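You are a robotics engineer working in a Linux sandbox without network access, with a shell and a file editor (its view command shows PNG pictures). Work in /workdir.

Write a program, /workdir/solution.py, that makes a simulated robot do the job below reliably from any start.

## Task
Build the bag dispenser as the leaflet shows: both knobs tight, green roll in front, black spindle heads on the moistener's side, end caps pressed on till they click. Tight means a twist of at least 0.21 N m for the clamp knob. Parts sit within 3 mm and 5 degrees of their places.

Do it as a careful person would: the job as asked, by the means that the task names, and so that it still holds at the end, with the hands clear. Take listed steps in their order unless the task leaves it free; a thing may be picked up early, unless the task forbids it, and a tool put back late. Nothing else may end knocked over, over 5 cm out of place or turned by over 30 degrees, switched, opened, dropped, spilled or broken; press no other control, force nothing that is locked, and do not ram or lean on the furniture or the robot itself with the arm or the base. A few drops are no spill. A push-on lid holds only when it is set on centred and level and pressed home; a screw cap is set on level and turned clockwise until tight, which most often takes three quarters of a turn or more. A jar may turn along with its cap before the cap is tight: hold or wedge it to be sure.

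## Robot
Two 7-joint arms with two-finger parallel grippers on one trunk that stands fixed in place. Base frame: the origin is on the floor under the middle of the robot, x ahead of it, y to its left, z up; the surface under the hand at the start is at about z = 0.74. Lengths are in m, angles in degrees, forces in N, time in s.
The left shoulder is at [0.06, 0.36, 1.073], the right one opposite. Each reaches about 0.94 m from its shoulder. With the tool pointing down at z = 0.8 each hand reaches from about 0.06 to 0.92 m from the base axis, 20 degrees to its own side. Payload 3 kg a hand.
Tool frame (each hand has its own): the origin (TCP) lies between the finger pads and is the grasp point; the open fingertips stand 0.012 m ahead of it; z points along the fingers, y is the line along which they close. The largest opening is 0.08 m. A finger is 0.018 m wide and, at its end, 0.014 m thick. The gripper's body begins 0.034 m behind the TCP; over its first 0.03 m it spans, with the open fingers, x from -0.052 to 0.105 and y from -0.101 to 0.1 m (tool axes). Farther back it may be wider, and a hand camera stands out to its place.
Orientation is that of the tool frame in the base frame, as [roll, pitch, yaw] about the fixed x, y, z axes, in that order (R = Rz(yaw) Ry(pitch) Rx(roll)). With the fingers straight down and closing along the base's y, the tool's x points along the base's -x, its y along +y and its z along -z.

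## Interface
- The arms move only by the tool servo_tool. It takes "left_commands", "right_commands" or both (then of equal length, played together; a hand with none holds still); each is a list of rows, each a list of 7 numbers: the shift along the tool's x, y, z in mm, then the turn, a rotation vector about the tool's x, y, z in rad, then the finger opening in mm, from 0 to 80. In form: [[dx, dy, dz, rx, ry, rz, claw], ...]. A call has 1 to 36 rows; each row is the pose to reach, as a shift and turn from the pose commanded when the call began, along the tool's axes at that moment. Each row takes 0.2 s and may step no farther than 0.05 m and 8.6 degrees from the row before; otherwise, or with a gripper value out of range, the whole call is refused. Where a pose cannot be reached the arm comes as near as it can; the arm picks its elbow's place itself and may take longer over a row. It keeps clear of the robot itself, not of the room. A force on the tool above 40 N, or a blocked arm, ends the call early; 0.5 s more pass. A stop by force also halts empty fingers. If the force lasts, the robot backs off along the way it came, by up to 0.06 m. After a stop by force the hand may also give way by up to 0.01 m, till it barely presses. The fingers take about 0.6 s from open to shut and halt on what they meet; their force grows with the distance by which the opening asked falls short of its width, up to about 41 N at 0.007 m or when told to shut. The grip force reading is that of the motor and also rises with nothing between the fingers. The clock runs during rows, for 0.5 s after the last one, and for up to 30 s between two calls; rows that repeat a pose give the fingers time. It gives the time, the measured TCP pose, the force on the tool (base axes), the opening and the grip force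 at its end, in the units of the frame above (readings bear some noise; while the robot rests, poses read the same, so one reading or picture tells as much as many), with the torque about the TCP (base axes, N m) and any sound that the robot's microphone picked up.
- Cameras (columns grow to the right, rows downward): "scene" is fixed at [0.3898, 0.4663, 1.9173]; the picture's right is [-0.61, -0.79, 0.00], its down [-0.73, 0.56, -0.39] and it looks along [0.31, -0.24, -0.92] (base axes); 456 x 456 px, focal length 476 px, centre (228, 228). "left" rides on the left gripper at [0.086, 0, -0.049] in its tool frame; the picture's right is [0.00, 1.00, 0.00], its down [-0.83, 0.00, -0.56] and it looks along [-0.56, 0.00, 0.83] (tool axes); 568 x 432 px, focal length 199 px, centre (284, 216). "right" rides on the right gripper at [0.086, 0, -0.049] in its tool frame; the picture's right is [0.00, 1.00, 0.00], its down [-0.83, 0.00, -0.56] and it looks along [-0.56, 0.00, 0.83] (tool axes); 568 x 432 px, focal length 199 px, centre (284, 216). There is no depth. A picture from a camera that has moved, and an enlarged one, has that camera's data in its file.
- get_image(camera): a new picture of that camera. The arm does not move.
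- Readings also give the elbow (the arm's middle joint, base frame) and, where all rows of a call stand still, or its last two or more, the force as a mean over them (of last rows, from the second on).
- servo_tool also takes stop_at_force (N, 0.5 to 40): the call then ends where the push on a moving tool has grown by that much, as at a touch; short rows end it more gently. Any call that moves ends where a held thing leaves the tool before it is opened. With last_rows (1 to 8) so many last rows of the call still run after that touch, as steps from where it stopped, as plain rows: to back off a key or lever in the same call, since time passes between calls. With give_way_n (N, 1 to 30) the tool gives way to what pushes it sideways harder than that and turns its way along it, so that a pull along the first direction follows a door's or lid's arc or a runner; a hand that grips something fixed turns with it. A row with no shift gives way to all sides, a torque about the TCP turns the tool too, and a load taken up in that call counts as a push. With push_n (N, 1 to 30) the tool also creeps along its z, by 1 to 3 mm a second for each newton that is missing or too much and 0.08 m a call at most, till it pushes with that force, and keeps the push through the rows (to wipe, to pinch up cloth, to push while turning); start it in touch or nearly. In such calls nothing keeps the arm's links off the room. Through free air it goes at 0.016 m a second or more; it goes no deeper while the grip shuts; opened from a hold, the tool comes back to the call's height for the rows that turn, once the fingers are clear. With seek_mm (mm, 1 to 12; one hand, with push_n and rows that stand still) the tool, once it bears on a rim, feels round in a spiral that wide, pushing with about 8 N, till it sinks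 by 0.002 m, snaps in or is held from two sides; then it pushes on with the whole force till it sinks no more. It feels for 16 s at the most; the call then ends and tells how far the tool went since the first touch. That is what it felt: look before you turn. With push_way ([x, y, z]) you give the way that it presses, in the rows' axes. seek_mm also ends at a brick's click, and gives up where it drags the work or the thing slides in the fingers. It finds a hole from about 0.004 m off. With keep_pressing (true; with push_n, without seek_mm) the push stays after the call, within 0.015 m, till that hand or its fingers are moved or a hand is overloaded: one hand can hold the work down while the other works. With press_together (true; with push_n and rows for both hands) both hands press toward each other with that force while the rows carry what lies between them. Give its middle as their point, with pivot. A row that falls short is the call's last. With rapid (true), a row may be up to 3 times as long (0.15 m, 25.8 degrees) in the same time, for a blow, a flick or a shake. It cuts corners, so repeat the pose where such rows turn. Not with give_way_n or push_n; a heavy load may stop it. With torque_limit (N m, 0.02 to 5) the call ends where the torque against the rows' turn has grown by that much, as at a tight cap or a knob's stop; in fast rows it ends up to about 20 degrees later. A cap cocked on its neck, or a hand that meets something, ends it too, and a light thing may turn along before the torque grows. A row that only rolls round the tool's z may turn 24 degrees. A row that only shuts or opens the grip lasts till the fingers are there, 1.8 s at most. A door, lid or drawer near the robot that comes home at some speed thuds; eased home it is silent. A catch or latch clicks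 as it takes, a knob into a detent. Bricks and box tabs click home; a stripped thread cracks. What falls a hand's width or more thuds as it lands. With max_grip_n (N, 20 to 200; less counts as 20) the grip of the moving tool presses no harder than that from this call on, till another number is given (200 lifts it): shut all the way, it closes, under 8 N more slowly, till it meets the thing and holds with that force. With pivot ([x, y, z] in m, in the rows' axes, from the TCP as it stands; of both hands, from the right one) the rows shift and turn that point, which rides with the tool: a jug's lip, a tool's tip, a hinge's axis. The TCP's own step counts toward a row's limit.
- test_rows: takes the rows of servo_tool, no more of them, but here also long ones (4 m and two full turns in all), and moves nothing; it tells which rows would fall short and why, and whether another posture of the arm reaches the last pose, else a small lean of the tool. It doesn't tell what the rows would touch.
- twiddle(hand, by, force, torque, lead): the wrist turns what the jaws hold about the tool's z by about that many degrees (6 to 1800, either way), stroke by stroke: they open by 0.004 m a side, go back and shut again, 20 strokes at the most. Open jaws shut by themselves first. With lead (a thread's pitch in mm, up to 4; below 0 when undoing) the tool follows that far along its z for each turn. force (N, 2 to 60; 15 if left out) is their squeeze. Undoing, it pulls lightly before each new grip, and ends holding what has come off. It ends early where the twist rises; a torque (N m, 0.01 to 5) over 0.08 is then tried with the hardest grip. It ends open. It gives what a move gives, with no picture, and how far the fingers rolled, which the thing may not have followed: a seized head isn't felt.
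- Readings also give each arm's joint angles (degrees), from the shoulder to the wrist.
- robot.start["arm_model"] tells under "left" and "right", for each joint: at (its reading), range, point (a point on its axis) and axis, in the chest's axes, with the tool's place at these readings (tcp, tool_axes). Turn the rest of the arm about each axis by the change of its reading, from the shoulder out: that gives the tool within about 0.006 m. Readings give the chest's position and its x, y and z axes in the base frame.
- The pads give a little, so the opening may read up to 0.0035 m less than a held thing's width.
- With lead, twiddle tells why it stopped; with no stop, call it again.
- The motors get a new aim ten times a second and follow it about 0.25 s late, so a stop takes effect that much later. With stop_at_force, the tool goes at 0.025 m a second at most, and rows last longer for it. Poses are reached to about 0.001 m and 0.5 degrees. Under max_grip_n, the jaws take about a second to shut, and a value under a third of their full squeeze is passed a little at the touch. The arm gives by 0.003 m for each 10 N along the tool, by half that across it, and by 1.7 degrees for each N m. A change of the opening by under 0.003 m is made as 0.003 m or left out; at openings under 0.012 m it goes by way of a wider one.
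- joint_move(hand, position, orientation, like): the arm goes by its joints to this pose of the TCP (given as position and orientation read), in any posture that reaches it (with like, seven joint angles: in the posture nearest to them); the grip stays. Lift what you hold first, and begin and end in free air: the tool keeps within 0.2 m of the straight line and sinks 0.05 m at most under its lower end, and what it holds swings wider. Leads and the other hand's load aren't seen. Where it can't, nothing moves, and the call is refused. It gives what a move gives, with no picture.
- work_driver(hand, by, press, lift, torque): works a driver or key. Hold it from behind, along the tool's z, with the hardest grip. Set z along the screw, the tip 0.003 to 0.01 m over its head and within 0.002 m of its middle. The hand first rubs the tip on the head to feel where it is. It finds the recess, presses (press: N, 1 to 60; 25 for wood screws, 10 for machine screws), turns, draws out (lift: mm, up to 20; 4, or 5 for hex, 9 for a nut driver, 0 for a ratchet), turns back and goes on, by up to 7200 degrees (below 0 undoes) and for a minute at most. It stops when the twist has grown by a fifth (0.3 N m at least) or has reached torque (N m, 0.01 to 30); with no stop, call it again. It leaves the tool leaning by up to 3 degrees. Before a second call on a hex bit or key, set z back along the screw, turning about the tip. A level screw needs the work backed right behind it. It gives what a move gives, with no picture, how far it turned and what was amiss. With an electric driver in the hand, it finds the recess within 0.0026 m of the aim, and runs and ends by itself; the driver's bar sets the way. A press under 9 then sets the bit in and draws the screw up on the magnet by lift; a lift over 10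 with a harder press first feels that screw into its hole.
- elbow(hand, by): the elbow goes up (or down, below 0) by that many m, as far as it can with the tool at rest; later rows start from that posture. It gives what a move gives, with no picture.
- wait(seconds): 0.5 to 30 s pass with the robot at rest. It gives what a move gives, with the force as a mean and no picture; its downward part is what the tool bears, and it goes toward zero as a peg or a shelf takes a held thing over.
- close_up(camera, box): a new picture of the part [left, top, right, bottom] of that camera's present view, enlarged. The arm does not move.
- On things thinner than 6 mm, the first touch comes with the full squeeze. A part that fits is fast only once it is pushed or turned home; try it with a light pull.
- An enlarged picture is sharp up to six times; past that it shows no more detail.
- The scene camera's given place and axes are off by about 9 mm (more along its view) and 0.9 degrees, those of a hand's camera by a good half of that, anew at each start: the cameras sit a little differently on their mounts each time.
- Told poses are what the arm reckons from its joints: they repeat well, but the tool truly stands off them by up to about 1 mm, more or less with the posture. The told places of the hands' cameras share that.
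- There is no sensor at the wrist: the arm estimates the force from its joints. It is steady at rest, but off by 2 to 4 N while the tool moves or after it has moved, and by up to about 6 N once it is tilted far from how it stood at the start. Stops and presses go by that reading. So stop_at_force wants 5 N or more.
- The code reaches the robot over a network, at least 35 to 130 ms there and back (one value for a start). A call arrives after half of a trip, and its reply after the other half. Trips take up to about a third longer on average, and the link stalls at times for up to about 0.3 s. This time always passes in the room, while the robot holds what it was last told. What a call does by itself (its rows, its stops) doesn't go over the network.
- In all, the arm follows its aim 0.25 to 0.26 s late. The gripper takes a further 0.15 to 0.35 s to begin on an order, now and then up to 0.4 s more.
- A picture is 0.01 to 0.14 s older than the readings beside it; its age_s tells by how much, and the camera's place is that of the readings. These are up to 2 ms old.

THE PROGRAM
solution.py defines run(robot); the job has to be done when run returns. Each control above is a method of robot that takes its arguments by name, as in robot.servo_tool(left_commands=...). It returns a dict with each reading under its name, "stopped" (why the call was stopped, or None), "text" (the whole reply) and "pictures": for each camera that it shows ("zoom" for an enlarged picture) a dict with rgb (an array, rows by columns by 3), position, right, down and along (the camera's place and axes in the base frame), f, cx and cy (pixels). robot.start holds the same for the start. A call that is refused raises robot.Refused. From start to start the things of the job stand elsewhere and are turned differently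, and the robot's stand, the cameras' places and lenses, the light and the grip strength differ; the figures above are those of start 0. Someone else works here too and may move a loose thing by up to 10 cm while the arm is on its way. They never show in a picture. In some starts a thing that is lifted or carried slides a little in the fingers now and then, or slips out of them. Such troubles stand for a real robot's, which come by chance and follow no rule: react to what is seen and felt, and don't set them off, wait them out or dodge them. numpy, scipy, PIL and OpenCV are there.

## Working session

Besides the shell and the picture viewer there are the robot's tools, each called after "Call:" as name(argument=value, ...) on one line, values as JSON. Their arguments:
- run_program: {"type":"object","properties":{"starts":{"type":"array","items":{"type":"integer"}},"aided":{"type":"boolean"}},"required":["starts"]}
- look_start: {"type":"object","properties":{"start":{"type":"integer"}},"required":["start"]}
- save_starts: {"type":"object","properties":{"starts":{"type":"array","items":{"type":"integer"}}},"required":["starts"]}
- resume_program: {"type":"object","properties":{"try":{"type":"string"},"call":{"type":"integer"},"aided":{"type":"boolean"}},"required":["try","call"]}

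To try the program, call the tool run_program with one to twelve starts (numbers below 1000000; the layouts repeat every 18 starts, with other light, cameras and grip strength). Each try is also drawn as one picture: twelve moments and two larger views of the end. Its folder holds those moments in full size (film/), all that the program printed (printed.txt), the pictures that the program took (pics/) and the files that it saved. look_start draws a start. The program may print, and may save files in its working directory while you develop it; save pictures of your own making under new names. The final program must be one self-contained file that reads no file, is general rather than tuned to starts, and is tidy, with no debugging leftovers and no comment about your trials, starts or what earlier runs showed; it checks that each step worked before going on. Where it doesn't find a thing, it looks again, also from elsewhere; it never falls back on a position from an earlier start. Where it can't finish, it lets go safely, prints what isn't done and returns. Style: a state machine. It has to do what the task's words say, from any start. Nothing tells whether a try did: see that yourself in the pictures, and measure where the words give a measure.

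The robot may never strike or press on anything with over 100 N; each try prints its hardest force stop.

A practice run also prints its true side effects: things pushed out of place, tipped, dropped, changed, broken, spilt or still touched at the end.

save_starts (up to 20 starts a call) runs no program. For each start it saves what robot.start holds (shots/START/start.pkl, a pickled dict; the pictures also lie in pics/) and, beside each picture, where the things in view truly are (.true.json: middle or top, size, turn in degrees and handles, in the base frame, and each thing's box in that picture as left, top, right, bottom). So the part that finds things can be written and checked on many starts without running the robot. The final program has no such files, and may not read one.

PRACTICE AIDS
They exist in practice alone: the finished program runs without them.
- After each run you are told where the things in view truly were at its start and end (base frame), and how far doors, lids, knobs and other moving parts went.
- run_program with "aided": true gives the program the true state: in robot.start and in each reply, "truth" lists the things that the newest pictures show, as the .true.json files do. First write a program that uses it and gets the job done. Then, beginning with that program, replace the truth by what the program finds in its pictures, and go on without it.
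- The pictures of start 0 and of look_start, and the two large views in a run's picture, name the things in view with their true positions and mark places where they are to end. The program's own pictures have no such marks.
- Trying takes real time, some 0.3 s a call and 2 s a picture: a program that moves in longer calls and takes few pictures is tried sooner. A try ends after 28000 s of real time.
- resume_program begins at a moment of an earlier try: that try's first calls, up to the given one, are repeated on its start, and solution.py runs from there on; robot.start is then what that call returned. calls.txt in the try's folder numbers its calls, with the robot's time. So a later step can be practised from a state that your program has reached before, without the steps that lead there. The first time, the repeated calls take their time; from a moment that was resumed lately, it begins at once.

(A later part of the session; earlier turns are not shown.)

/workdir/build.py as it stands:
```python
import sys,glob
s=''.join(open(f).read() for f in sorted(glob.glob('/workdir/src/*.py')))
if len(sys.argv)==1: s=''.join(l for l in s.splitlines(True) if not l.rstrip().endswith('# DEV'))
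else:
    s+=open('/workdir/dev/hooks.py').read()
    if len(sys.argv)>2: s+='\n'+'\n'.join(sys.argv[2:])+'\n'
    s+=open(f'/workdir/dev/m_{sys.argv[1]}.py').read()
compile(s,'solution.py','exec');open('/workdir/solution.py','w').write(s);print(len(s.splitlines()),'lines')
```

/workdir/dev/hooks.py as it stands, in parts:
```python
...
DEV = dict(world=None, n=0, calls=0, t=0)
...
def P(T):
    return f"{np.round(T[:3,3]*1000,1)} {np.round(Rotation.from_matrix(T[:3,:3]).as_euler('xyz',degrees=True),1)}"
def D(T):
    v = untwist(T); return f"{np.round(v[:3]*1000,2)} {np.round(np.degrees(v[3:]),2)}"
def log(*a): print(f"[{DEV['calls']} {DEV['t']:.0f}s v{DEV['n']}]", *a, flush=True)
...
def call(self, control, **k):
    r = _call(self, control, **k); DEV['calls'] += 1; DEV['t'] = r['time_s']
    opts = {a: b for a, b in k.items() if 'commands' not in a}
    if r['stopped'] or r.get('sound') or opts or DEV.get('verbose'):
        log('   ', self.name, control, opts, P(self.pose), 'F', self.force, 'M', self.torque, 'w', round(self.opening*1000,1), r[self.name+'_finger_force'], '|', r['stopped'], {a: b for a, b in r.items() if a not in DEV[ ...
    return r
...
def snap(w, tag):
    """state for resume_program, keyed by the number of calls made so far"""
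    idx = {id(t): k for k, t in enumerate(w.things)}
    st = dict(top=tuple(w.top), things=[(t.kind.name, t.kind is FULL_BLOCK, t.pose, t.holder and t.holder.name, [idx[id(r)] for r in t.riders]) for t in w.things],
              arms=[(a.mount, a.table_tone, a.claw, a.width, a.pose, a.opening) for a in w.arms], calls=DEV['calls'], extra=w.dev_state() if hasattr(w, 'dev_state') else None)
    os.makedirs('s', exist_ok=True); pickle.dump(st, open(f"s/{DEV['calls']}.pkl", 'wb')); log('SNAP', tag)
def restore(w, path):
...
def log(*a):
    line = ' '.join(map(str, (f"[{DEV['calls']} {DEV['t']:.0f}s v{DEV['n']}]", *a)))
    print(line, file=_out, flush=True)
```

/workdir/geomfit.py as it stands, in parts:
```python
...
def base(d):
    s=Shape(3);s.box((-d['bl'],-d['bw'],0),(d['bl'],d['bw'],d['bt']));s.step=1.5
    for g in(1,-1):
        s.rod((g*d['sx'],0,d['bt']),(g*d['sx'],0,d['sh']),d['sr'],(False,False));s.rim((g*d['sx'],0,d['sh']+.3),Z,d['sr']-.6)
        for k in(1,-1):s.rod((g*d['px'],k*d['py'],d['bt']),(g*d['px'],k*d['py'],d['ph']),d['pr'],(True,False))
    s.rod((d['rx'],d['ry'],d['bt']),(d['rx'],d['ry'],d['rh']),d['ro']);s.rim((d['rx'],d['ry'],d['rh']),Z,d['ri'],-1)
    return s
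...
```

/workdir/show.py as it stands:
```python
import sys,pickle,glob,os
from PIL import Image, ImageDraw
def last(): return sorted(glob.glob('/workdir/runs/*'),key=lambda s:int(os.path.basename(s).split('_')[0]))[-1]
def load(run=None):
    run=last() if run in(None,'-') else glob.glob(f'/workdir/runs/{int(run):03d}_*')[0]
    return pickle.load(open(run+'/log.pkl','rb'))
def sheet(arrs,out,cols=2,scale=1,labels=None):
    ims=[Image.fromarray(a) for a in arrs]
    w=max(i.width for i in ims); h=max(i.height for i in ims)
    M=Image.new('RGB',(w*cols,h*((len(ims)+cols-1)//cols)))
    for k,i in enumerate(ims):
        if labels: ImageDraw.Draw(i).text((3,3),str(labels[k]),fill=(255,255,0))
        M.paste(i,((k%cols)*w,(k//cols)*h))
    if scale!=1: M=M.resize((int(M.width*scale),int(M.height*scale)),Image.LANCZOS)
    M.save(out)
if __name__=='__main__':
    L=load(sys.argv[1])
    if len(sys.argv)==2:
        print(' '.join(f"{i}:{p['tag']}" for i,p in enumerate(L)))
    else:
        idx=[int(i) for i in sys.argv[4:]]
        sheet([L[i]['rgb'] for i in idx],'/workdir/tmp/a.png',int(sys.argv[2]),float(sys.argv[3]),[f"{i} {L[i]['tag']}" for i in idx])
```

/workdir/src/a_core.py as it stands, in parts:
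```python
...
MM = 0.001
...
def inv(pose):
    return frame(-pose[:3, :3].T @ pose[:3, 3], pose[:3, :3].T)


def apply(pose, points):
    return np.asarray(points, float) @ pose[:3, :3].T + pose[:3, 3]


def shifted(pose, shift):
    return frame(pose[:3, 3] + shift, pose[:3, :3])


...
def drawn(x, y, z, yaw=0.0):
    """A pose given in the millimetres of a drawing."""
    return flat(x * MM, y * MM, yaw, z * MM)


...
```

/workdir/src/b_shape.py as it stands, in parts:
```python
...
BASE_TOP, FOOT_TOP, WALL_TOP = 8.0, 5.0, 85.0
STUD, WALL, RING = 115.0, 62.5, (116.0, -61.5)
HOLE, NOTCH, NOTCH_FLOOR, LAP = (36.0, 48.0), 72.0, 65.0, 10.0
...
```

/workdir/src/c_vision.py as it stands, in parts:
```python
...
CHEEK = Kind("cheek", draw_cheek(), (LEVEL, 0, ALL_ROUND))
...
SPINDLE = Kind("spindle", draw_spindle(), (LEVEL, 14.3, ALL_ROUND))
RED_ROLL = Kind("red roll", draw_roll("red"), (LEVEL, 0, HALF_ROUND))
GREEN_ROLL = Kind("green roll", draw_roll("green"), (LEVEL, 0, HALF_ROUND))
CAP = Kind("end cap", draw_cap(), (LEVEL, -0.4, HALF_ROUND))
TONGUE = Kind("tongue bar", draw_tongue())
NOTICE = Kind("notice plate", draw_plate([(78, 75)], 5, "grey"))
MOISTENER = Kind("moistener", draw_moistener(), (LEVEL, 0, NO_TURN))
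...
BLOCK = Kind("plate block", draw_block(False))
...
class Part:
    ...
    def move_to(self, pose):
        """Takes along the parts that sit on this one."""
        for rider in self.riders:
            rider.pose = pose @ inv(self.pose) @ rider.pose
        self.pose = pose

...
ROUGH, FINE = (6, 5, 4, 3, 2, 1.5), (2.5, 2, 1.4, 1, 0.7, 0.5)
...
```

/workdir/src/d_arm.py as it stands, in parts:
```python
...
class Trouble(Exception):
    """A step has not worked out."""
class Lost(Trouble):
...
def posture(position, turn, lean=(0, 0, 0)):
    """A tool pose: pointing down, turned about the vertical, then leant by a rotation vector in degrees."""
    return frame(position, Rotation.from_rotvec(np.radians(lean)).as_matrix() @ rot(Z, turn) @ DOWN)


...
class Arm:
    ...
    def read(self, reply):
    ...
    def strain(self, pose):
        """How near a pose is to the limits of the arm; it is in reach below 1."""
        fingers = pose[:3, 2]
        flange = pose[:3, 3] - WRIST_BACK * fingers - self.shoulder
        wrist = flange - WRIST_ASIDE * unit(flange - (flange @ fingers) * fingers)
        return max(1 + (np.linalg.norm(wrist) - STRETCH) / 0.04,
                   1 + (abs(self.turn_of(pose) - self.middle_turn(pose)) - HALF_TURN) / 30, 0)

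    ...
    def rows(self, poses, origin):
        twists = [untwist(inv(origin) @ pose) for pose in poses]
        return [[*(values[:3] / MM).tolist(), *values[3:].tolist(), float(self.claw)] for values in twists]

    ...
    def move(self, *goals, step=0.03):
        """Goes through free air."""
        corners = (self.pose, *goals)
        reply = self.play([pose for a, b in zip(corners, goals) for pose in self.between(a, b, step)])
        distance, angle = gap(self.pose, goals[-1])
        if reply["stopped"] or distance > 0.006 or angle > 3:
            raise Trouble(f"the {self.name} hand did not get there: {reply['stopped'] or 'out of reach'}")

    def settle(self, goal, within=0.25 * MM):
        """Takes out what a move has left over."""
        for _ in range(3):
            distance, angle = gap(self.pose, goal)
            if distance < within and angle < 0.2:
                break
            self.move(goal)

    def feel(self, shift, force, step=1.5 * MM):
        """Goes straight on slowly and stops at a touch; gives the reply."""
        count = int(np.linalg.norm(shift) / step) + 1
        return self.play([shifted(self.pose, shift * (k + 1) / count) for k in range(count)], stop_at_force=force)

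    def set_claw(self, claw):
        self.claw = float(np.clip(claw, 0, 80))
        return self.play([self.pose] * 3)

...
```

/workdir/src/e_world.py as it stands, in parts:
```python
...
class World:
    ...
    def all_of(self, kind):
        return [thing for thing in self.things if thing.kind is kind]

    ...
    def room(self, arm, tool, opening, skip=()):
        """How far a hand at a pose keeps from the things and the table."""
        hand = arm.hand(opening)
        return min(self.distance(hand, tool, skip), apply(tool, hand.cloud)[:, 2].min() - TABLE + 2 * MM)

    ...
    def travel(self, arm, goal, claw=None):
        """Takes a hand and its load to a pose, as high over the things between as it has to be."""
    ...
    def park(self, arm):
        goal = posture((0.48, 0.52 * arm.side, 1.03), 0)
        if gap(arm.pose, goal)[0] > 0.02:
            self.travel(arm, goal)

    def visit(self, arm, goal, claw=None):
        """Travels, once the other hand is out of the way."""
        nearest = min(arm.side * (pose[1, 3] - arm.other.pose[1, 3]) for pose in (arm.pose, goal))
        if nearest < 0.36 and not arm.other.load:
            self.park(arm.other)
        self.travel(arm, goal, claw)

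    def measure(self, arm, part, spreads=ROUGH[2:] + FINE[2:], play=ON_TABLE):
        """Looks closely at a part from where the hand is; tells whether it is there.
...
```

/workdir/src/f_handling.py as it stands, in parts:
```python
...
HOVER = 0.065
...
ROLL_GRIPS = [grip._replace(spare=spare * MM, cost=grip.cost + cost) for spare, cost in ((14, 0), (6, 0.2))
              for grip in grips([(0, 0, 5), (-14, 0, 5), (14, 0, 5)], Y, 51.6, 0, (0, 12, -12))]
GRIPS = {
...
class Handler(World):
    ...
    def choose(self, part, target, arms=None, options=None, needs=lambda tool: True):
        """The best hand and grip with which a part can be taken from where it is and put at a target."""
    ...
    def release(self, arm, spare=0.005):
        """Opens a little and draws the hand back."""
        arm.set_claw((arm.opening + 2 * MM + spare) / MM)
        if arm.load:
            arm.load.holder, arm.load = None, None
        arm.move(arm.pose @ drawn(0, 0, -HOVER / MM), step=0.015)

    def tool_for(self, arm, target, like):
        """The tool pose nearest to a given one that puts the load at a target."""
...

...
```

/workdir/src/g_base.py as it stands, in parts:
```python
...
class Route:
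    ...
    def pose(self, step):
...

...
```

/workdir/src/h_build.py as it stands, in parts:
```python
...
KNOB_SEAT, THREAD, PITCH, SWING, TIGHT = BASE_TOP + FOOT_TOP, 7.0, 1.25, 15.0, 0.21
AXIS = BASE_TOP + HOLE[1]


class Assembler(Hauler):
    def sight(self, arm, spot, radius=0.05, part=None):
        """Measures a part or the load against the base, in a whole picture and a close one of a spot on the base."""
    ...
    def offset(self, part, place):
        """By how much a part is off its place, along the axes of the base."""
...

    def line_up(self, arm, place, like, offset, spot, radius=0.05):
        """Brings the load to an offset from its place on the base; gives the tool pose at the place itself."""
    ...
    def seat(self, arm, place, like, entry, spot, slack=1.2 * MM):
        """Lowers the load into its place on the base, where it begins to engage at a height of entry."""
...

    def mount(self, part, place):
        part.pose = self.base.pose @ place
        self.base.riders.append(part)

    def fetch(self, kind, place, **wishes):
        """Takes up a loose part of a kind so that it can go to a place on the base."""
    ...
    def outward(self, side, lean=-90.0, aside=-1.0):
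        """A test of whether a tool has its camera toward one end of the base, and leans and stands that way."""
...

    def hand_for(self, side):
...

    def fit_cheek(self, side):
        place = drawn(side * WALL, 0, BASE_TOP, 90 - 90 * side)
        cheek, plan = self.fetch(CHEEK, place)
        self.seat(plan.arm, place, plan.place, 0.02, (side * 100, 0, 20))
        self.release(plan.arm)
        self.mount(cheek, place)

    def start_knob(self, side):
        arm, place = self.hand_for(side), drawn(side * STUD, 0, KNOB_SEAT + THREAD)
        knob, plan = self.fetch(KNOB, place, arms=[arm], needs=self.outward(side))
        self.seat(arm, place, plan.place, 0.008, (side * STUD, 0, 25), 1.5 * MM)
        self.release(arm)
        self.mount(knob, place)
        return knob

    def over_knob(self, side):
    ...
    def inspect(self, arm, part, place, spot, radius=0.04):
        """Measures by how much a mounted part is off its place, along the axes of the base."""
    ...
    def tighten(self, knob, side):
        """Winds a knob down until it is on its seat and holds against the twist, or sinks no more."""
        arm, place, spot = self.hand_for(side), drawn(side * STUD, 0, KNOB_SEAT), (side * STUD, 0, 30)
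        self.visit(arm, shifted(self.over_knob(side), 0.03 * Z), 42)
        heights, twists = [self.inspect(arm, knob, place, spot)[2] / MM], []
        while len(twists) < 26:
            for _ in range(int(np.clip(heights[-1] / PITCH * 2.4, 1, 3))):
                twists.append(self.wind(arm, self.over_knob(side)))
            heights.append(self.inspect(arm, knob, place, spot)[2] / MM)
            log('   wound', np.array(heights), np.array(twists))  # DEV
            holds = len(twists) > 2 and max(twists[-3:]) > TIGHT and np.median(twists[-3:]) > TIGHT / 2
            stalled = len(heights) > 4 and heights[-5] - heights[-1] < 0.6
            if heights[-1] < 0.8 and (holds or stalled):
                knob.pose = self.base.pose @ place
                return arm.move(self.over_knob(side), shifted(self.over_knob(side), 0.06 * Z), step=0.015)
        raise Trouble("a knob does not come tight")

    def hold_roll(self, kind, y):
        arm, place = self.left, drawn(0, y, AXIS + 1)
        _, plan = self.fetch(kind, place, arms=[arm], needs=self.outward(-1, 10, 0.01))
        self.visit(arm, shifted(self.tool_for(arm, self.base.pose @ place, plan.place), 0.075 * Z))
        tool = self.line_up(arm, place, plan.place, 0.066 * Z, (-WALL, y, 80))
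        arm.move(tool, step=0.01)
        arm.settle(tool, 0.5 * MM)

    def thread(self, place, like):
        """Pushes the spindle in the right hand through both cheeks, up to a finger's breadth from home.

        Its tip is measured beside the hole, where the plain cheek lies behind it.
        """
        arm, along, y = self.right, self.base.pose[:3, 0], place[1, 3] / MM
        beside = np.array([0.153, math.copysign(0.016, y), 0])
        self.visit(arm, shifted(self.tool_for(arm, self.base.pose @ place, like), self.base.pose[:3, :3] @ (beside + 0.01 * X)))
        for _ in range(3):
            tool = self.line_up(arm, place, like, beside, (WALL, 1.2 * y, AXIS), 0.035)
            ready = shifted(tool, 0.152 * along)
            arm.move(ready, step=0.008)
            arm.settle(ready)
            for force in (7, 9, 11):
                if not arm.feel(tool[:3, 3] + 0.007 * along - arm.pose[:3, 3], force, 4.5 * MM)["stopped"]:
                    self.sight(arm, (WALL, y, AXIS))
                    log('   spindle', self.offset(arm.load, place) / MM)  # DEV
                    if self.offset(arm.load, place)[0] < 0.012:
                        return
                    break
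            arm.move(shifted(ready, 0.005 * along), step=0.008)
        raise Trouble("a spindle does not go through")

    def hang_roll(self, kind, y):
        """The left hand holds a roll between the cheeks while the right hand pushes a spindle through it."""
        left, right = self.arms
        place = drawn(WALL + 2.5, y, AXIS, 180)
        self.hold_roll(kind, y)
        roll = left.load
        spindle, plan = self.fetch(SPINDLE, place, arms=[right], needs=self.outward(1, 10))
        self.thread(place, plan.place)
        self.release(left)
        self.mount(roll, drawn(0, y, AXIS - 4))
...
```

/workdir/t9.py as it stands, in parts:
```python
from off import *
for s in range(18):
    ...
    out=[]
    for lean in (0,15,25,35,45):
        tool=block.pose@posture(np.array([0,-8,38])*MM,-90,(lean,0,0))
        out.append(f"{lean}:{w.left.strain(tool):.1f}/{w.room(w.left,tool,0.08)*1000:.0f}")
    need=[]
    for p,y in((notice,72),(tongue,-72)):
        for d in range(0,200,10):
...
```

```bash
cd /workdir; sed -i 's/MM,-90,(lean,0,0))/MM,90,(lean,0,0))/; s/(0,15,25,35,45)/(0,15,25,32,38)/; s/for p,y in((notice,72),(tongue,-72))/for p,y in()/' t9.py; python3 t9.py
```

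```text
0 [0.93 0.5 ] -102 off -21 ['0:2.9/0', '15:1.8/4', '25:1.3/3', '32:1.0/3', '38:0.8/3'] []
1 [0.85 0.45] -97 off -14 ['0:0.9/0', '15:0.0/4', '25:0.0/3', '32:0.0/3', '38:0.0/3'] []
2 [0.9  0.57] -117 off -41 ['0:2.6/0', '15:1.8/4', '25:1.3/3', '32:1.1/3', '38:0.9/3'] []
3 [0.83 0.44] -90 off -6 ['0:0.4/0', '15:0.0/4', '25:0.0/3', '32:0.0/3', '38:0.0/3'] []
4 [0.86 0.49] -126 off -46 ['0:1.2/0', '15:0.4/4', '25:0.0/3', '32:0.0/3', '38:0.0/3'] []
5 [0.85 0.38] -83 off 6 ['0:0.8/0', '15:0.0/4', '25:0.0/3', '32:0.0/3', '38:0.0/3'] []
6 [0.85 0.4 ] -115 off -28 ['0:0.9/0', '15:0.0/4', '25:0.0/3', '32:0.0/3', '38:0.0/3'] []
7 [0.86 0.51] -118 off -38 ['0:1.3/0', '15:0.5/4', '25:0.0/3', '32:0.0/3', '38:0.0/3'] []
8 [0.92 0.46] -76 off 7 ['0:2.7/0', '15:1.5/4', '25:1.0/3', '32:0.7/3', '38:0.5/3'] []
9 [0.91 0.54] -117 off -39 ['0:2.7/0', '15:1.8/4', '25:1.3/3', '32:1.1/3', '38:0.9/3'] []
10 [0.84 0.46] -90 off -7 ['0:0.5/0', '15:0.0/4', '25:0.0/3', '32:0.0/3', '38:0.0/3'] []
11 [0.87 0.47] -111 off -28 ['0:1.3/0', '15:0.3/4', '25:0.0/3', '32:0.0/3', '38:0.0/3'] []
12 [0.92 0.5 ] -106 off -25 ['0:2.6/0', '15:1.6/4', '25:1.0/3', '32:0.8/3', '38:0.6/3'] []
13 [0.86 0.53] -68 off 10 ['0:1.5/0', '15:0.3/4', '25:0.0/3', '32:0.0/3', '38:0.0/3'] []
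14 [0.82 0.49] -91 off -10 ['0:0.2/0', '15:0.0/4', '25:0.0/3', '32:0.0/3', '38:0.0/3'] []
15 [0.83 0.38] -103 off -15 ['0:0.3/0', '15:0.0/4', '25:0.0/3', '32:0.0/3', '38:0.0/3'] []
16 [0.88 0.5 ] -55 off 25 ['0:1.8/0', '15:0.8/4', '25:0.3/3', '32:0.0/3', '38:0.0/3'] []
17 [0.92 0.44] -106 off -22 ['0:2.5/0', '15:1.5/4', '25:0.9/3', '32:0.6/3', '38:0.4/3'] []
```

```bash
cd /workdir; python3 - <<'EOF'
import re
p='src/h_build.py'; s=open(p).read()
old=s[s.index("    def hold_roll(self, kind, y):"):]
new='''    def hold_roll(self, kind, y):
        arm, place = self.left, drawn(0, y, AXIS + 1)
        _, plan = self.fetch(kind, place, arms=[arm], needs=self.outward(-1, 10, 0.015))
        self.visit(arm, shifted(self.tool_for(arm, self.base.pose @ place, plan.place), 0.075 * Z))
        tool = self.line_up(arm, place, plan.place, 0.066 * Z, (-WALL, y, 80))
        arm.move(tool, step=0.01)
        arm.settle(tool, 0.5 * MM)

    def thread(self, place, like):
        """Pushes the spindle in the right hand through both cheeks.

        Its tip is measured beside the hole, where the plain cheek lies behind it.
        """
        arm, along, y = self.right, self.base.pose[:3, 0], place[1, 3] / MM
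        beside = np.array([0.153, math.copysign(0.016, y), 0])
        self.visit(arm, shifted(self.tool_for(arm, self.base.pose @ place, like), self.base.pose[:3, :3] @ (beside + 0.01 * X)))
        for _ in range(3):
            tool = self.line_up(arm, place, like, beside, (WALL, 1.2 * y, AXIS), 0.035)
            ready = shifted(tool, 0.152 * along)
            arm.move(ready, step=0.008)
            arm.settle(ready)
            for force in (7, 9, 11):
                if not arm.feel(tool[:3, 3] + 0.005 * along - arm.pose[:3, 3], force, 4.5 * MM)["stopped"]:
                    self.sight(arm, (WALL, y, AXIS))
                    log('   spindle', self.offset(arm.load, place) / MM)  # DEV
                    if self.offset(arm.load, place)[0] < 0.012:
                        return arm.feel(-(self.offset(arm.load, place)[0] + 2 * MM) * along, 7)
                    break
            arm.move(shifted(ready, 0.005 * along), step=0.008)
        raise Trouble("a spindle does not go through")

    def hang_roll(self, kind, y):
        """The left hand holds a roll between the cheeks while the right hand pushes a spindle through it."""
        self.hold_roll(kind, y)
        roll = self.left.load
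        spindle, plan = self.fetch(SPINDLE, spindle_place(y), arms=[self.right], needs=self.outward(1, 10))
        self.thread(spindle_place(y), plan.place)
        self.mount(spindle, spindle_place(y))
        self.mount(roll, roll_place(y))
        self.release(self.right)
        self.release(self.left)

    def centre_roll(self, roll, y):
        """Slides a roll along its spindle to the middle between the cheeks."""
        arm = self.left
        over = lambda x, z: self.base.pose @ posture(np.array([x, y, z]) * MM, 0)
        self.visit(arm, over(0, AXIS + 70), 60)
        for _ in range(4):
            miss = self.inspect(arm, roll, roll_place(y), (-WALL / 2, y, AXIS + 20), 0.06)[0] / MM
            if abs(miss) < 1.5:
                return
            arm.move(over(miss, AXIS + 6), step=0.01)
            arm.set_claw(0)
            arm.move(over(0, AXIS + 7), step=0.002)
            arm.set_claw(60)
            roll.pose = self.base.pose @ roll_place(y)
            arm.move(over(0, AXIS + 70), step=0.015)
        raise Trouble(f"the {roll.kind.name} does not stay in the middle")

    def back_up(self, side, y, end):
        """Brings a hand's shut fingers up against one end of a spindle."""
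        arm = self.hand_for(side)
        behind = lambda rise: self.base.pose @ posture(np.array([side * (end + 15), y, AXIS + 2 + rise]) * MM, 90 + 90 * side)
        arm.set_claw(0)
        self.travel(arm, behind(30))
        self.sight(arm, (side * WALL, y, AXIS))
        arm.move(behind(0), step=0.01)
        arm.feel(-side * 0.009 * self.base.pose[:3, 0], 6)

    def set_cap(self, y):
        """Slips a cap over the tip of a spindle, while the right hand keeps the spindle from backing out."""
        arm, place, along = self.left, cap_place(y), self.base.pose[:3, 0]
        cap, plan = self.fetch(CAP, place, arms=[arm], needs=self.outward(-1))
        self.back_up(1, y, HEAD_END)
        self.travel(arm, shifted(self.tool_for(arm, self.base.pose @ place, plan.place), -0.03 * along))
        for _ in range(3):
            self.line_up(arm, place, plan.place, -0.019 * X, (-75, y, AXIS), 0.035)
            arm.feel(0.02 * along, 7)
            log('   cap', self.offset(cap, place) / MM)  # DEV
            if self.offset(cap, place)[0] > -4.5 * MM:
                self.mount(cap, place @ drawn(-CAP_SNAP, 0, 0))
                self.release(arm)
                return cap
            arm.move(shifted(arm.pose, -0.018 * along), step=0.005)
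        raise Trouble("a cap does not go over its spindle")

    def squeeze(self):
        """Both hands press toward each other, harder and harder, until a cap is heard to snap home."""
        for force in (8, 14, 19, 23, 26, 29, 32, 34, 36, 38, 40, 44, 50):
            shifts = [GIVE * (arm.force + arm.side * force * self.base.pose[:3, 0]) for arm in self.arms]
            reply = self.left.call("servo_tool", **{arm.name + "_commands": arm.rows([shifted(arm.pose, shift)] * 3, arm.pose)
                                                    for arm, shift in zip(self.arms, shifts)})
            log('   squeeze', force, self.left.force, self.right.force, (inv(self.base.pose) @ self.left.pose)[:3, 3] / MM, (inv(self.base.pose) @ self.right.pose)[:3, 3] / MM)  # DEV
            snapped = any(sound in str(reply.get("heard")) for sound in ("snap", "click"))
            if snapped or reply["stopped"]:
                break
        for _ in range(2):
            shifts = [GIVE * arm.force - arm.side * 2 * MM * self.base.pose[:3, 0] for arm in self.arms]
            self.left.call("servo_tool", **{arm.name + "_commands": arm.rows([shifted(arm.pose, shift)] * 3, arm.pose)
                                            for arm, shift in zip(self.arms, shifts)})
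        return snapped

    def press_cap(self, cap, y):
        """Presses a cap home between the shut fingers of both hands."""
        if self.right.opening > 0.005 or np.linalg.norm(self.right.pose[:3, 3] - apply(self.base.pose, spindle_place(y)[:3, 3])) > 0.035:
            self.back_up(1, y, HEAD_END)
        log('   cap', self.inspect(self.left, cap, cap_place(y), (-75, y, AXIS)) / MM, D(inv(self.base.pose @ cap_place(y)) @ cap.pose))  # DEV
        self.back_up(-1, y, CAP_END + CAP_SNAP)
        snapped = self.squeeze()
        for arm in self.arms:
            arm.move(shifted(arm.pose, 0.04 * Z), step=0.015)
        miss = self.inspect(self.left, cap, cap_place(y), (-75, y, AXIS))[0] / MM
        log('   cap', snapped, miss)  # DEV
        if not snapped and miss < -CAP_SNAP / 3:
            raise Trouble("a cap does not click home")
'''
s=s.replace(old,new)
s=s.replace('''AXIS = BASE_TOP + HOLE[1]
''','''AXIS, HEAD_END, CAP_END, CAP_SNAP = BASE_TOP + HOLE[1], 85.0, 87.0, 2.3
GIVE = 0.3 * MM


def cheek_place(side):
    return drawn(side * WALL, 0, BASE_TOP, 90 - 90 * side)


def knob_place(side):
    return drawn(side * STUD, 0, KNOB_SEAT)


def roll_place(y):
    return drawn(0, y, AXIS - 4)


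def spindle_place(y):
    return drawn(HEAD_END - 20, y, AXIS, 180)


def cap_place(y):
    return drawn(10 - CAP_END, y, AXIS - 0.7)


def plate_place(side):
    return drawn(0, side * NOTCH, BASE_TOP + NOTCH_FLOOR - LAP)
''')
s=s.replace('''    def mount(self, part, place):
        part.pose = self.base.pose @ place
''','''    def mount(self, part, place):
        if part.holder:
            part.holder.load, part.holder = None, None
        part.pose = self.base.pose @ place
''')
s=s.replace('''        place = drawn(side * WALL, 0, BASE_TOP, 90 - 90 * side)
        cheek, plan = self.fetch(CHEEK, place)
        self.seat(plan.arm, place, plan.place, 0.02, (side * 100, 0, 20))
        self.release(plan.arm)
        self.mount(cheek, place)
''','''        cheek, plan = self.fetch(CHEEK, cheek_place(side))
        self.seat(plan.arm, cheek_place(side), plan.place, 0.02, (side * 100, 0, 20))
        self.mount(cheek, cheek_place(side))
        self.release(plan.arm)
''')
s=s.replace('''drawn(side * STUD, 0, KNOB_SEAT + THREAD)''','''knob_place(side) @ drawn(0, 0, THREAD)''')
s=s.replace('''        self.release(arm)
        self.mount(knob, place)
''','''        self.mount(knob, place)
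        self.release(arm)
''')
s=s.replace("self.hand_for(side), drawn(side * STUD, 0, KNOB_SEAT), (side","self.hand_for(side), knob_place(side), (side")
open(p,'w').write(s)
p='src/f_handling.py'; s=open(p).read()
s=s.replace("(0, 0, 5), (-14, 0, 5), (14, 0, 5)","(0, 0, 5), (-20, 0, 5), (20, 0, 5)")
open(p,'w').write(s)
EOF
cat > dev/m_x.py <<'EOF'
def run(robot):
    w = Assembler(robot); restore(w, '/workdir/runs/031_start25/s/273.pkl')
    for kind, y in ((RED_ROLL, 36), (GREEN_ROLL, -36)):
        w.hang_roll(kind, y); snap(w, 'roll')
    for y in (36, -36):
        cap = w.set_cap(y); snap(w, 'cap set')
        w.press_cap(cap, y); snap(w, 'cap')
    for kind, y in ((RED_ROLL, 36), (GREEN_ROLL, -36)):
        w.centre_roll(w.all_of(kind)[0], y)
    snap(w, 'centred')
EOF
python3 build.py x; ls runs/031_start25/s
```

```text
1720 lines
273.pkl
310.pkl
323.pkl
```

Call:
resume_program(try="031_start25", call=273)

```text
start 25: the program ran to its end; ended at 1066 s after 231 calls; force stops 0; side effects: none; picture: runs/038_start25/film.png
truly, at the start (base frame, m): dispenser base middle [0.731, 0.119, 0.754], turned -99.0 degrees; dispenser cheek middle [0.877, -0.107, 0.782], turned 89.0 degrees; dispenser cheek middle [0.967, 0.295, 0.782], turned -22.0 degrees; green produce roll middle [0.636, 0.418, 0.765], turned 166.0 degrees; roll spindle middle [0.653, -0.325, 0.766], turned -169.0 degrees; red produce roll middle [0.717, 0.428, 0.765], turned 179.0 degrees; roll spindle middle [0.712, -0.316, 0.766], turned -169.0 degrees; tongue bar middle [0.837, 0.518, 0.771], turned -118.0 degrees; notice plate middle [0.886, 0.491, 0.785], turned -118.0 degrees; finger moistener middle [0.819, -0.279, 0.756], turned 111.0 degrees; clamp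 knob middle [0.636, -0.134, 0.755], turned -101.0 degrees; clamp knob middle [0.723, -0.137, 0.755], turned -73.0 degrees; end cap middle [0.722, 0.574, 0.751], turned 158.0 degrees; end cap middle [0.595, 0.508, 0.751], turned 159.0 degrees; spindle rest middle [0.681, -0.308, 0.754], turned -82.0 degrees; plate block middle [0.862, 0.504, 0.75], turned -118.0 degrees
truly, at the end (base frame, m): dispenser base middle [0.706, 0.119, 0.754], turned -90.0 degrees; dispenser cheek middle [0.706, 0.21, 0.79], turned 90.0 degrees; dispenser cheek middle [0.707, 0.028, 0.79], turned -90.0 degrees; green produce roll middle [0.67, 0.119, 0.792], turned -180.0 degrees; roll spindle middle [0.67, 0.117, 0.795], turned -179.0 degrees; red produce roll middle [0.742, 0.118, 0.792], turned -180.0 degrees; roll spindle middle [0.742, 0.117, 0.795], turned -180.0 degrees; tongue bar middle [0.837, 0.518, 0.771], turned -118.0 degrees; notice plate middle [0.886, 0.491, 0.785], turned -118.0 degrees; finger moistener middle [0.819, -0.279, 0.756], turned 111.0 degrees; clamp knob middle [0.706, 0.234, 0.768], turned -106.0 degrees; clamp knob middle [0.706, 0.004, 0.768], turned -77.0 degrees; end cap middle [0.67, 0.196, 0.795], turned 177.0 degrees; end cap middle [0.742, 0.196, 0.795], turned 179.0 degrees; bread bag roll middle [0.674, -0.637, 0.762], turned 0.0 degrees; snack bag roll middle [0.674, -0.712, 0.762], turned 0.0 degrees
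```

```bash
cd /workdir; cat runs/038_start25/log.txt | grep -v "sight\|servo_tool {} \|trials" | cut -c1-230 | tail -90
```

```text
[273 0s v0] take red roll left [717.3 407.7 770.8] [-180.    12.   -90.7] [742.  137.5 802.1] [180.   12.1  89.5]
[276 742s v1]    measure left red roll  0.55 [-0.15 -0.03  0.  ] [ 0.    0.   -0.05]
[283 751s v2]    measure left red roll held 0.61 [-0.57  0.39  0.65] [ 0.09  0.08 -0.11]
[300 773s v6] take spindle right [ 722.5 -391.2  772. ] [-180.   12.  -82.] [741.   39.7 802.2] [-180.    12.   -90.5]
[302 778s v7]    measure right spindle  0.73 [ 1.56 -0.16  0.  ] [0.   0.   0.16]
[306 784s v8]    measure right spindle held 0.8 [-0.04  0.35 -0.08] [ 0.11 -0.06 -0.18]
[324 808s v12]     right servo_tool {'stop_at_force': 7} [742.8  36.7 801.2] [-179.4   12.3  -89.6] F [-0.1  0.8 -0.8] M [-0.19 -0.28 -0.03] w 22.7 39.8 | None {}
[326 808s v14]    spindle [ 3.39  0.17 -0.36]
[327 810s v14]     right servo_tool {'stop_at_force': 7} [743.5  42.1 801. ] [-179.5   12.4  -89.6] F [ 0.1  0.4 -1. ] M [-0.09 -0.17 -0.03] w 22.7 40.0 | None {}
[331 816s v14] SNAP roll
[331 816s v14] take green roll left [641.3 437.  770.8] [180.  12.  76.] [670.  138.4 802. ] [-180.    12.    90.2]
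[334 826s v15]    measure left green roll  0.44 [-0.59  0.43  0.  ] [ 0.    0.   -0.28]
[339 833s v16]    measure left green roll held 0.55 [ 0.95 -0.2   0.67] [-0.03 -0.02  0.2 ]
[356 851s v20] take spindle right [ 662.7 -399.7  772. ] [-180.    12.   -82.1] [669.4  39.9 801.8] [-180.    12.   -90.5]
[358 857s v21]    measure right spindle  0.69 [ 1.16 -0.47  0.  ] [0.  0.  0.2]
[365 865s v22]    measure right spindle held 0.77 [ 0.9  -0.16 -0.1 ] [-0.07  0.03  0.24]
[383 889s v26]     right servo_tool {'stop_at_force': 7} [671.   36.  801.9] [179.7  11.9 -90.2] F [ 0.1  0.8 -0.8] M [-0.22 -0.2   0.11] w 22.7 39.8 | None {}
[385 889s v28]    spindle [ 3.1   0.56 -1.15]
[386 891s v28]     right servo_tool {'stop_at_force': 7} [671.4  41.  802. ] [179.7  11.9 -90.2] F [ 0.6  1.1 -2.1] M [-0.13 -0.07 -0.02] w 22.7 40.1 | None {}
[390 898s v28] SNAP roll
[390 898s v28] take end cap left [593.1 506.9 756.1] [180.    0.  173.7] [741.8 197.6 800.7] [180.   -0.1  90.1]
[393 908s v29]    measure left end cap  0.93 [1.25 1.   0.  ] [  -0.     -0.   -107.33]
[393 908s v29] take end cap left [597.2 509.4 756.1] [180.    0.   66.3] [741.8 197.6 800.7] [180.   -0.1  90.1]
[395 913s v30]    measure left end cap  0.85 [ 0.69 -0.1   0.  ] [0.   0.   0.59]
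[402 922s v31]    measure left end cap held 0.77 [-0.52 -0.36  0.54] [-0.08  0.08  0.09]
[408 934s v33]     right servo_tool {'stop_at_force': 6} [743.3  24.9 798.2] [179.8   0.5 -90.1] F [-0.1 -2.2 -0.9] M [ 0.16 -0.11  0.04] w 0.0 30.7 | stopped in row 6 (right hand): the force on the tool changed by as much as was 
[422 950s v37]     left servo_tool {'stop_at_force': 7} [742.3 196.8 799.8] [-179.9    0.    89.3] F [-0.1  5.8  0.1] M [-0.32 -0.13 -0.06] w 21.8 40.2 | None {}
[422 950s v37]    cap [-0.91  0.04 -0.05]
[424 954s v37] SNAP cap set
[426 954s v39]    cap [-3.93  0.19  0.81] [-3.93  0.19  0.81] [0.02 0.05 0.14]
[432 962s v41]     left servo_tool {'stop_at_force': 6} [742.9 214.2 797.9] [-179.9   -0.1   89.9] F [ 0.1  4.5 -1. ] M [ 0.01  0.04 -0.05] w 0.0 31.2 | None {}
[433 963s v41]    squeeze 8 [ 0.9  5.1 -0.9] [-0.1 -5.6 -0.7] [-96.67  35.87  58.06] [94.03 37.7  57.97]
[434 964s v41]    squeeze 14 [-0.5 10.  -0.2] [ -1.5 -10.4   0.3] [-96.67  36.07  58.16] [93.92 38.4  57.87]
[435 965s v41]    squeeze 19 [-2.2 15.2  0.5] [ -6.4 -17.6   1.9] [-96.67  36.07  58.26] [93.82 38.5  57.97]
[436 966s v41]    squeeze 23 [-1.7 18.8  0.7] [ -1.6 -19.8   1.3] [-96.67  35.97  58.26] [93.82 38.4  57.87]
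[437 968s v41]    squeeze 26 [-0.9 22.1  0.8] [ -1.3 -22.    0.5] [-96.67  35.97  58.36] [93.72 37.9  57.87]
[438 969s v41]    squeeze 29 [-0.2 25.5  0.9] [ -1.5 -25.9   1. ] [-96.47  35.87  58.46] [93.72 38.   57.87]
[439 970s v41]    squeeze 32 [-0.9 28.1  1.2] [ -1.3 -29.1   1.4] [-95.56  35.78  58.86] [93.72 38.2  57.87]
[445 975s v43]    cap True -1.4194360678467104
[445 975s v43] SNAP cap
[445 975s v43] take end cap left [721.3 572.3 756.1] [ 180.     0.  -113.8] [670.5 197.  800.1] [180.    0.   89.6]
[448 988s v44]    measure left end cap  0.9 [0.39 0.05 0.  ] [  -0.     -0.   -179.96]
[448 988s v44] take end cap left [723.  576.4 756.1] [180.    0.   66.2] [670.5 197.  800.1] [180.    0.   89.6]
[451 996s v45]    measure left end cap  0.86 [0.73 0.56 0.  ] [ 0.    0.   -0.08]
[458 1005s v46]    measure left end cap held 0.77 [-0.52  0.05  0.83] [ 0.01  0.04 -0.05]
[464 1017s v48]     right servo_tool {'stop_at_force': 6} [670.1  25.  798.1] [-179.8   -0.2  -89.8] F [ 1.7 -1.9  0.6] M [-0.17  0.26 -0.02] w 0.0 31.6 | stopped in row 7 (right hand): the force on the tool changed by as much as 
[478 1034s v52]     left servo_tool {'stop_at_force': 7} [670.3 196.7 799.6] [-179.9    0.2   89.6] F [ 0.1  4.7 -2. ] M [-0.1   0.    0.07] w 21.8 40.0 | None {}
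[478 1034s v52]    cap [-0.69 -0.14  0.16]
[480 1037s v52] SNAP cap set
[482 1037s v54]    cap [-3.42  0.13  1.16] [-3.42  0.13  1.16] [-0.02  0.02  0.21]
[488 1045s v56]     left servo_tool {'stop_at_force': 6} [671.1 214.9 797.8] [179.7  -0.2  89.7] F [ 1.7  4.6 -0.8] M [-0.16  0.   -0.07] w 0.0 30.9 | None {}
[489 1047s v56]    squeeze 8 [-0.3  7.9  1.1] [-0.1 -5.9  0.6] [-97.43 -35.08  58.06] [ 93.27 -34.7   58.56]
[490 1048s v56]    squeeze 14 [ 1.   9.3 -0.7] [-1.6 -9.3  1.4] [-97.63 -35.28  58.16] [ 92.97 -34.5   58.56]
[491 1049s v56]    squeeze 19 [-0.7 14.8  1.6] [ -3.7 -15.5   1.8] [-96.93 -35.17  58.36] [ 92.87 -34.2   58.86]
[497 1054s v58]    cap True -1.7242000584049704
[497 1054s v58] SNAP cap
[504 1065s v62] SNAP centred
```

```bash
cd /workdir; python3 - <<'EOF'
p='src/h_build.py'; s=open(p).read()
s=s.replace("85.0, 87.0, 2.3","85.0, 88.3, 2.2")
s+='''
    def slide_block(self, block, y, z, by):
        """Sets open fingers side by side at a place on the plate block and moves them straight across its length."""
        def tool(lean, ahead=0.0):
            return block.pose @ posture(np.array([0, y + ahead, z]) * MM, 90, (lean, 0, 0))

        options = [(max(arm.strain(tool(lean)), arm.strain(tool(lean, by))) + lean / 400, arm, lean)
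                   for arm in self.arms for lean in (14, 20, 26, 32, 38) if self.room(arm, tool(lean), 0.08) > 1 * MM]
        if not options:
            raise Trouble("no hand can get at the plate block")
        _, arm, lean = min(options, key=lambda option: option[0])
        self.visit(arm, tool(lean) @ drawn(0, 0, -HOVER / MM), 80)
        if not self.measure(arm, block, ROUGH):
            raise Lost(block)
        start, end, eased = tool(lean), tool(lean, by), tool(lean, by - math.copysign(4, by))
        log('slide', by, lean, P(start))  # DEV
        arm.move(start, step=0.01)
        arm.move(end, step=0.006)
        arm.move(eased, eased @ drawn(0, 0, -HOVER / MM), step=0.012)
        block.move_to(block.pose @ drawn(0, by - math.copysign(FINGER_PLAY, by), 0))
        if not self.measure(arm, block, (9, 7) + ROUGH):
            raise Lost(block)

    def draw_near(self, block, plate, place):
        """Hooks behind the tongue bar and draws the block nearer, if a plate in it is out of easy reach."""
        home = block.pose
        for way in range(0, 160, 10):
            block.move_to(home @ drawn(0, -way, 0))
            plan = self.choose(plate, self.base.pose @ place)
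            block.move_to(home)
            if plan and plan.arm.strain(plan.pick) < (0.6 if way else 0.85):
                return way and self.slide_block(block, -9, 38, -way - FINGER_PLAY)

    def push_back(self, block, home):
        way = (inv(block.pose) @ home)[1, 3] / MM
        self.slide_block(block, -68, 19, way + FINGER_PLAY)

    def fit_plate(self, kind, side):
        plate, plan = self.fetch(kind, plate_place(side))
        near_wall = math.copysign(WALL, plan.place[:3, 0] @ self.base.pose[:3, 0])
        self.seat(plan.arm, plate_place(side), plan.place, 0.03, (near_wall, side * NOTCH, 90), 2 * MM)
        self.mount(plate, plate_place(side))
        self.release(plan.arm)

    def fit_moistener(self):
        moistener, plan = self.fetch(MOISTENER, MOISTENER_PLACE)
        self.seat(plan.arm, MOISTENER_PLACE, plan.place, 0.007, (*RING, 14))
        self.mount(moistener, MOISTENER_PLACE)
        self.release(plan.arm)
'''
s=s.replace("GIVE = 0.3 * MM\n","GIVE, FINGER_PLAY = 0.3 * MM, 5.0\nMOISTENER_PLACE = drawn(*RING, BASE_TOP)\n")
open(p,'w').write(s)
EOF
cat > dev/m_x.py <<'EOF'
def run(robot):
    w = Assembler(robot); restore(w, '/workdir/runs/038_start25/s/504.pkl')
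    block = w.all_of(BLOCK)[0]; home = block.pose
    w.slide_block(block, -9, 38, -75); snap(w, 'drawn')
    for kind, side in ((NOTICE, 1), (TONGUE, -1)):
        w.fit_plate(kind, side); snap(w, 'plate')
    w.push_back(block, home); snap(w, 'pushed')
    w.fit_moistener(); snap(w, 'moist')
    for a in w.arms: w.park(a)
EOF
python3 build.py x
```

```text
1769 lines
```

Call:
resume_program(try="038_start25", call=504)

```text
start 25: the program crashed; ended at 1236 s after 113 calls; force stops 0; side effects: disp bar is still touched; picture: runs/039_start25/film.png
truly, at the start (base frame, m): dispenser base middle [0.731, 0.119, 0.754], turned -99.0 degrees; dispenser cheek middle [0.877, -0.107, 0.782], turned 89.0 degrees; dispenser cheek middle [0.967, 0.295, 0.782], turned -22.0 degrees; green produce roll middle [0.636, 0.418, 0.765], turned 166.0 degrees; roll spindle middle [0.653, -0.325, 0.766], turned -169.0 degrees; red produce roll middle [0.717, 0.428, 0.765], turned 179.0 degrees; roll spindle middle [0.712, -0.316, 0.766], turned -169.0 degrees; tongue bar middle [0.837, 0.518, 0.771], turned -118.0 degrees; notice plate middle [0.886, 0.491, 0.785], turned -118.0 degrees; finger moistener middle [0.819, -0.279, 0.756], turned 111.0 degrees; clamp knob middle [0.636, -0.134, 0.755], turned -101.0 degrees; clamp knob middle [0.723, -0.137, 0.755], turned -73.0 degrees; end cap middle [0.722, 0.574, 0.751], turned 158.0 degrees; end cap middle [0.595, 0.508, 0.751], turned 159.0 degrees; spindle rest middle [0.681, -0.308, 0.754], turned -82.0 degrees; plate block middle [0.862, 0.504, 0.75], turned -118.0 degrees
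truly, at the end (base frame, m): dispenser base middle [0.706, 0.119, 0.754], turned -90.0 degrees; dispenser cheek middle [0.706, 0.21, 0.79], turned 90.0 degrees; dispenser cheek middle [0.707, 0.028, 0.79], turned -90.0 degrees; green produce roll middle [0.67, 0.119, 0.792], turned -180.0 degrees; roll spindle middle [0.67, 0.117, 0.795], turned -179.0 degrees; red produce roll middle [0.742, 0.118, 0.792], turned -180.0 degrees; roll spindle middle [0.742, 0.117, 0.795], turned -180.0 degrees; tongue bar middle [0.634, 0.119, 0.86], turned -90.0 degrees; notice plate middle [0.779, 0.119, 0.842], turned -90.0 degrees; finger moistener middle [0.819, -0.279, 0.756], turned 111.0 degrees; clamp knob middle [0.706, 0.234, 0.768], turned -106.0 degrees; clamp knob middle [0.706, 0.004, 0.768], turned -77.0 degrees; end cap middle [0.67, 0.196, 0.795], turned 177.0 degrees; end cap middle [0.742, 0.196, 0.795], turned 179.0 degrees; bread bag roll middle [0.674, -0.637, 0.762], turned 0.0 degrees; snack bag roll middle [0.674, -0.712, 0.762], turned 0.0 degrees
Traceback (most recent call last):
  File "solution.py", line 1766, in run
    w.fit_plate(kind, side); snap(w, 'plate')
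    ~~~~~~~~~~~^^^^^^^^^^^^
  File "solution.py", line 1683, in fit_plate
    self.seat(plan.arm, plate_place(side), plan.place, 0.03, (near_wall, side * NOTCH, 90), 2 * MM)
    ~~~~~~~~~^^^^^^^^^^^^^^^^^^^^^^^^^^^^^^^^^^^^^^^^^^^^^^^^^^^^^^^^^^^^^^^^^^^^^^^^^^^^^^^^^^^^^^
  File "solution.py", line 1444, in seat
    raise Trouble(f"the {arm.load.kind.name} does not go into its place")
<run_path>.Trouble: the tongue bar does not go into its place
```

```bash
cd /workdir; cat runs/039_start25/log.txt | grep -v "servo_tool {} \|trials" | cut -c1-230 | tail -90
```

```text
[506 1070s v1]    measure left plate block  0.93 [-0.12  0.35  0.  ] [0.   0.   0.01]
[506 1070s v1] slide -75 26 [854.9 508.2 778. ] [180.   26.  151.9]
[510 1078s v2]    measure left plate block  0.89 [-0.66  6.71  0.  ] [0.   0.   0.18]
[510 1078s v2] SNAP drawn
[510 1078s v2] take notice plate left [832.1 521.3 813. ] [180.   0.  62.] [778.3 118.3 867.7] [-180.    -0.1   90. ]
[512 1082s v3]    measure left notice plate  0.95 [ 0.96 -0.07  0.  ] [0.   0.   0.07]
[519 1090s v4]    measure left notice plate held 0.9 [ 0.11 -0.04 -0.03] [ 0.14 -0.12  0.19]
[522 1095s v6]    sight base 0.66 [ 0.33  0.59 -0.06] [0.06 0.15 0.05] notice plate 0.87 [-0.23 -0.06  0.12] [ 0.01  0.17 -0.01]
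[528 1100s v8]    sight base 0.57 [-0.42  0.48 -0.12] [ 0.09  0.19 -0.02] notice plate 0.87 [ 0.03 -0.03  0.15] [-0.01 -0.05 -0.02]
[533 1110s v8]     left servo_tool {'stop_at_force': 8} [778.9 117.7 869.9] [179.5   0.2  90.3] F [ 1.   1.6 -0.8] M [-0.15  0.    0.12] w 4.9 40.4 | stopped in row 25 (left hand): the force on the tool changed by as much as was a
[533 1110s v8]    short [-0.07 -0.42  2.14]
[534 1117s v8]     left servo_tool {'push_n': 10, 'seek_mm': 3, 'push_way': [0.003490651415223733, -0.008726482333333396, 0.9999558309539395]} [776.5 116.8 869.9] [178.2   0.2  90.2] F [ 2.3  1.  -1.5] M [-0.08 -0.01  0.05] w 4.9 
[534 1117s v8]    short [-2.47 -1.32  2.14]
[537 1119s v10]    sight base 0.60 [ 0.58 -0.21 -0.12] [ 0.06  0.12 -0.06] notice plate 0.89 [0.14 0.19 0.1 ] [ 0.16 -0.16 -0.01]
[543 1124s v12]    sight base 0.65 [ 0.11 -0.24 -0.28] [ 0.01  0.07 -0.  ] notice plate 0.89 [ 0.03 -0.16  0.07] [-0.14 -0.01  0.02]
[548 1132s v12]     left servo_tool {'stop_at_force': 8} [778.6 117.1 889.2] [179.5  -0.5  89.8] F [-1.   0.8 -1.6] M [-0.1   0.   -0.01] w 4.9 39.7 | stopped in row 13 (left hand): the force on the tool changed by as much as was 
[548 1132s v12]    short [-0.08 -0.51 21.87]
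[549 1138s v12]     left servo_tool {'push_n': 10, 'seek_mm': 3, 'push_way': [-0.008726535498373935, -0.00872620321864178, 0.9999238475781955]} [778.7 117.2 869.8] [179.2   1.3  90.3] F [ 0.2  1.  -0.1] M [-0.02 -0.05 -0.04] w 4.9
[549 1138s v12]    short [ 0.02 -0.41  2.47]
[552 1140s v14]    sight base 0.63 [-0.45  0.3  -0.07] [0.14 0.11 0.03] notice plate 0.89 [-1.44 -0.12  0.06] [-0.08  1.22 -0.02]
[558 1146s v16]    sight base 0.73 [-0.16  0.17  0.19] [ 0.06  0.24 -0.01] notice plate 0.87 [-0.1   0.04 -0.07] [ 0.03  0.12 -0.  ]
[563 1156s v16]     left servo_tool {'stop_at_force': 8} [779.1 117.9 869.7] [-179.9    1.1   90.2] F [-0.7 -0.3  0.4] M [-0.01 -0.15  0.02] w 4.9 39.9 | stopped in row 24 (left hand): the force on the tool changed by as much as w
[563 1156s v16]    short [0.04 0.07 1.81]
[565 1159s v16] SNAP plate
[565 1159s v16] take tongue bar left [782.6 547.5 775.5] [180.   0.  62.] [635.2 118.1 830.6] [179.9  -0.2  90. ]
[567 1164s v17]    measure left tongue bar  0.6 [-1.96 -0.32  0.  ] [0.   0.   0.19]
[571 1169s v18]    measure left tongue bar held 0.89 [2.75 0.27 0.35] [-0.07  0.11 -0.11]
[574 1174s v20]    sight base 0.62 [-0.07 -0.89  0.17] [-0.06  0.11 -0.31] tongue bar 0.90 [-0.38 -0.    1.24] [0.02 0.18 0.02]
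[580 1179s v22]    sight base 0.64 [ 0.23 -0.44  0.17] [-0.1   0.1  -0.11] tongue bar 0.88 [ 0.12 -0.12  0.64] [-0.21 -0.32  0.05]
[585 1187s v22]     left servo_tool {'stop_at_force': 8} [634.5 120.9 852.6] [179.6  -0.1  89.4] F [ 1.1  0.3 -1.6] M [0.05 0.13 0.  ] w 4.6 39.9 | stopped in row 11 (left hand): the force on the tool changed by as much as was ask
[585 1187s v22]    short [ 0.46 -0.67 23.93]
[586 1191s v22]     left servo_tool {'push_n': 10, 'seek_mm': 3, 'push_way': [-0.0017453283658983082, -0.006981249664896889, 0.999974107655799]} [635.2 118.9 845.9] [179.7  -5.7  89.6] F [ 0.7  0.3 -2.2] M [-0.13 -0.12 -0.02] w 4.
[586 1191s v22]    short [ 1.16 -2.67 17.23]
[589 1192s v24]    sight base 0.61 [-0.05  0.23 -0.05] [-0.01  0.02  0.03] tongue bar 0.83 [-0.27 -0.04 -0.29] [-0.02  0.74  0.04]
[595 1197s v26]    sight base 0.61 [0.17 0.04 0.12] [-0.07  0.07 -0.03] tongue bar 0.89 [-0.02  0.05 -0.08] [ 0.09  0.05 -0.04]
[600 1208s v26]     left servo_tool {'stop_at_force': 8} [634.9 120.9 832.6] [179.9   0.7  90.1] F [ 0.5  0.1 -0.8] M [ 0.18 -0.06 -0.03] w 4.6 40.5 | stopped in row 24 (left hand): the force on the tool changed by as much as was 
[600 1208s v26]    short [ 0.62 -0.66  3.69]
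[601 1213s v26]     left servo_tool {'push_n': 10, 'seek_mm': 3, 'push_way': [0.012217000835247169, -0.001745198111449753, 0.9999238466874081]} [634.  122.2 832.6] [179.6   0.8  90. ] F [ 1.2  0.1 -1. ] M [-0.11  0.05  0.03] w 4.6
[601 1213s v26]    short [-0.28  0.64  3.69]
[604 1216s v28]    sight base 0.65 [-0.02 -0.03  0.23] [-0.02  0.11  0.06] tongue bar 0.87 [ 0.01 -0.03  0.09] [-0.1  -0.06  0.1 ]
[610 1220s v30]    sight base 0.65 [-0.11 -0.1  -0.  ] [-0.08  0.12 -0.05] tongue bar 0.89 [-0.05  0.03  0.36] [ 0.09 -0.05 -0.09]
[615 1228s v30]     left servo_tool {'stop_at_force': 8} [633.9 121.  850.2] [180.    0.7  89.7] F [-1.1  1.3 -2.4] M [-0.06 -0.09 -0.04] w 4.6 39.7 | stopped in row 11 (left hand): the force on the tool changed by as much as was 
[615 1228s v30]    short [-0.26 -0.5  21.84]
[616 1234s v30]     left servo_tool {'push_n': 10, 'seek_mm': 3, 'push_way': [0.01221700083524717, 1.222980050563649e-16, 0.9999253696604521]} [634.7 121.9 832.1] [-179.9   -0.9   90.6] F [ 0.2  1.2 -1.1] M [ 0.02  0.07 -0.06] w 4
[616 1234s v30]    short [0.54 0.4  3.74]
```

```bash
cd /workdir; python3 off.py 39 3 1 7 8 17 19 21 22
```

```text
(no output)
```

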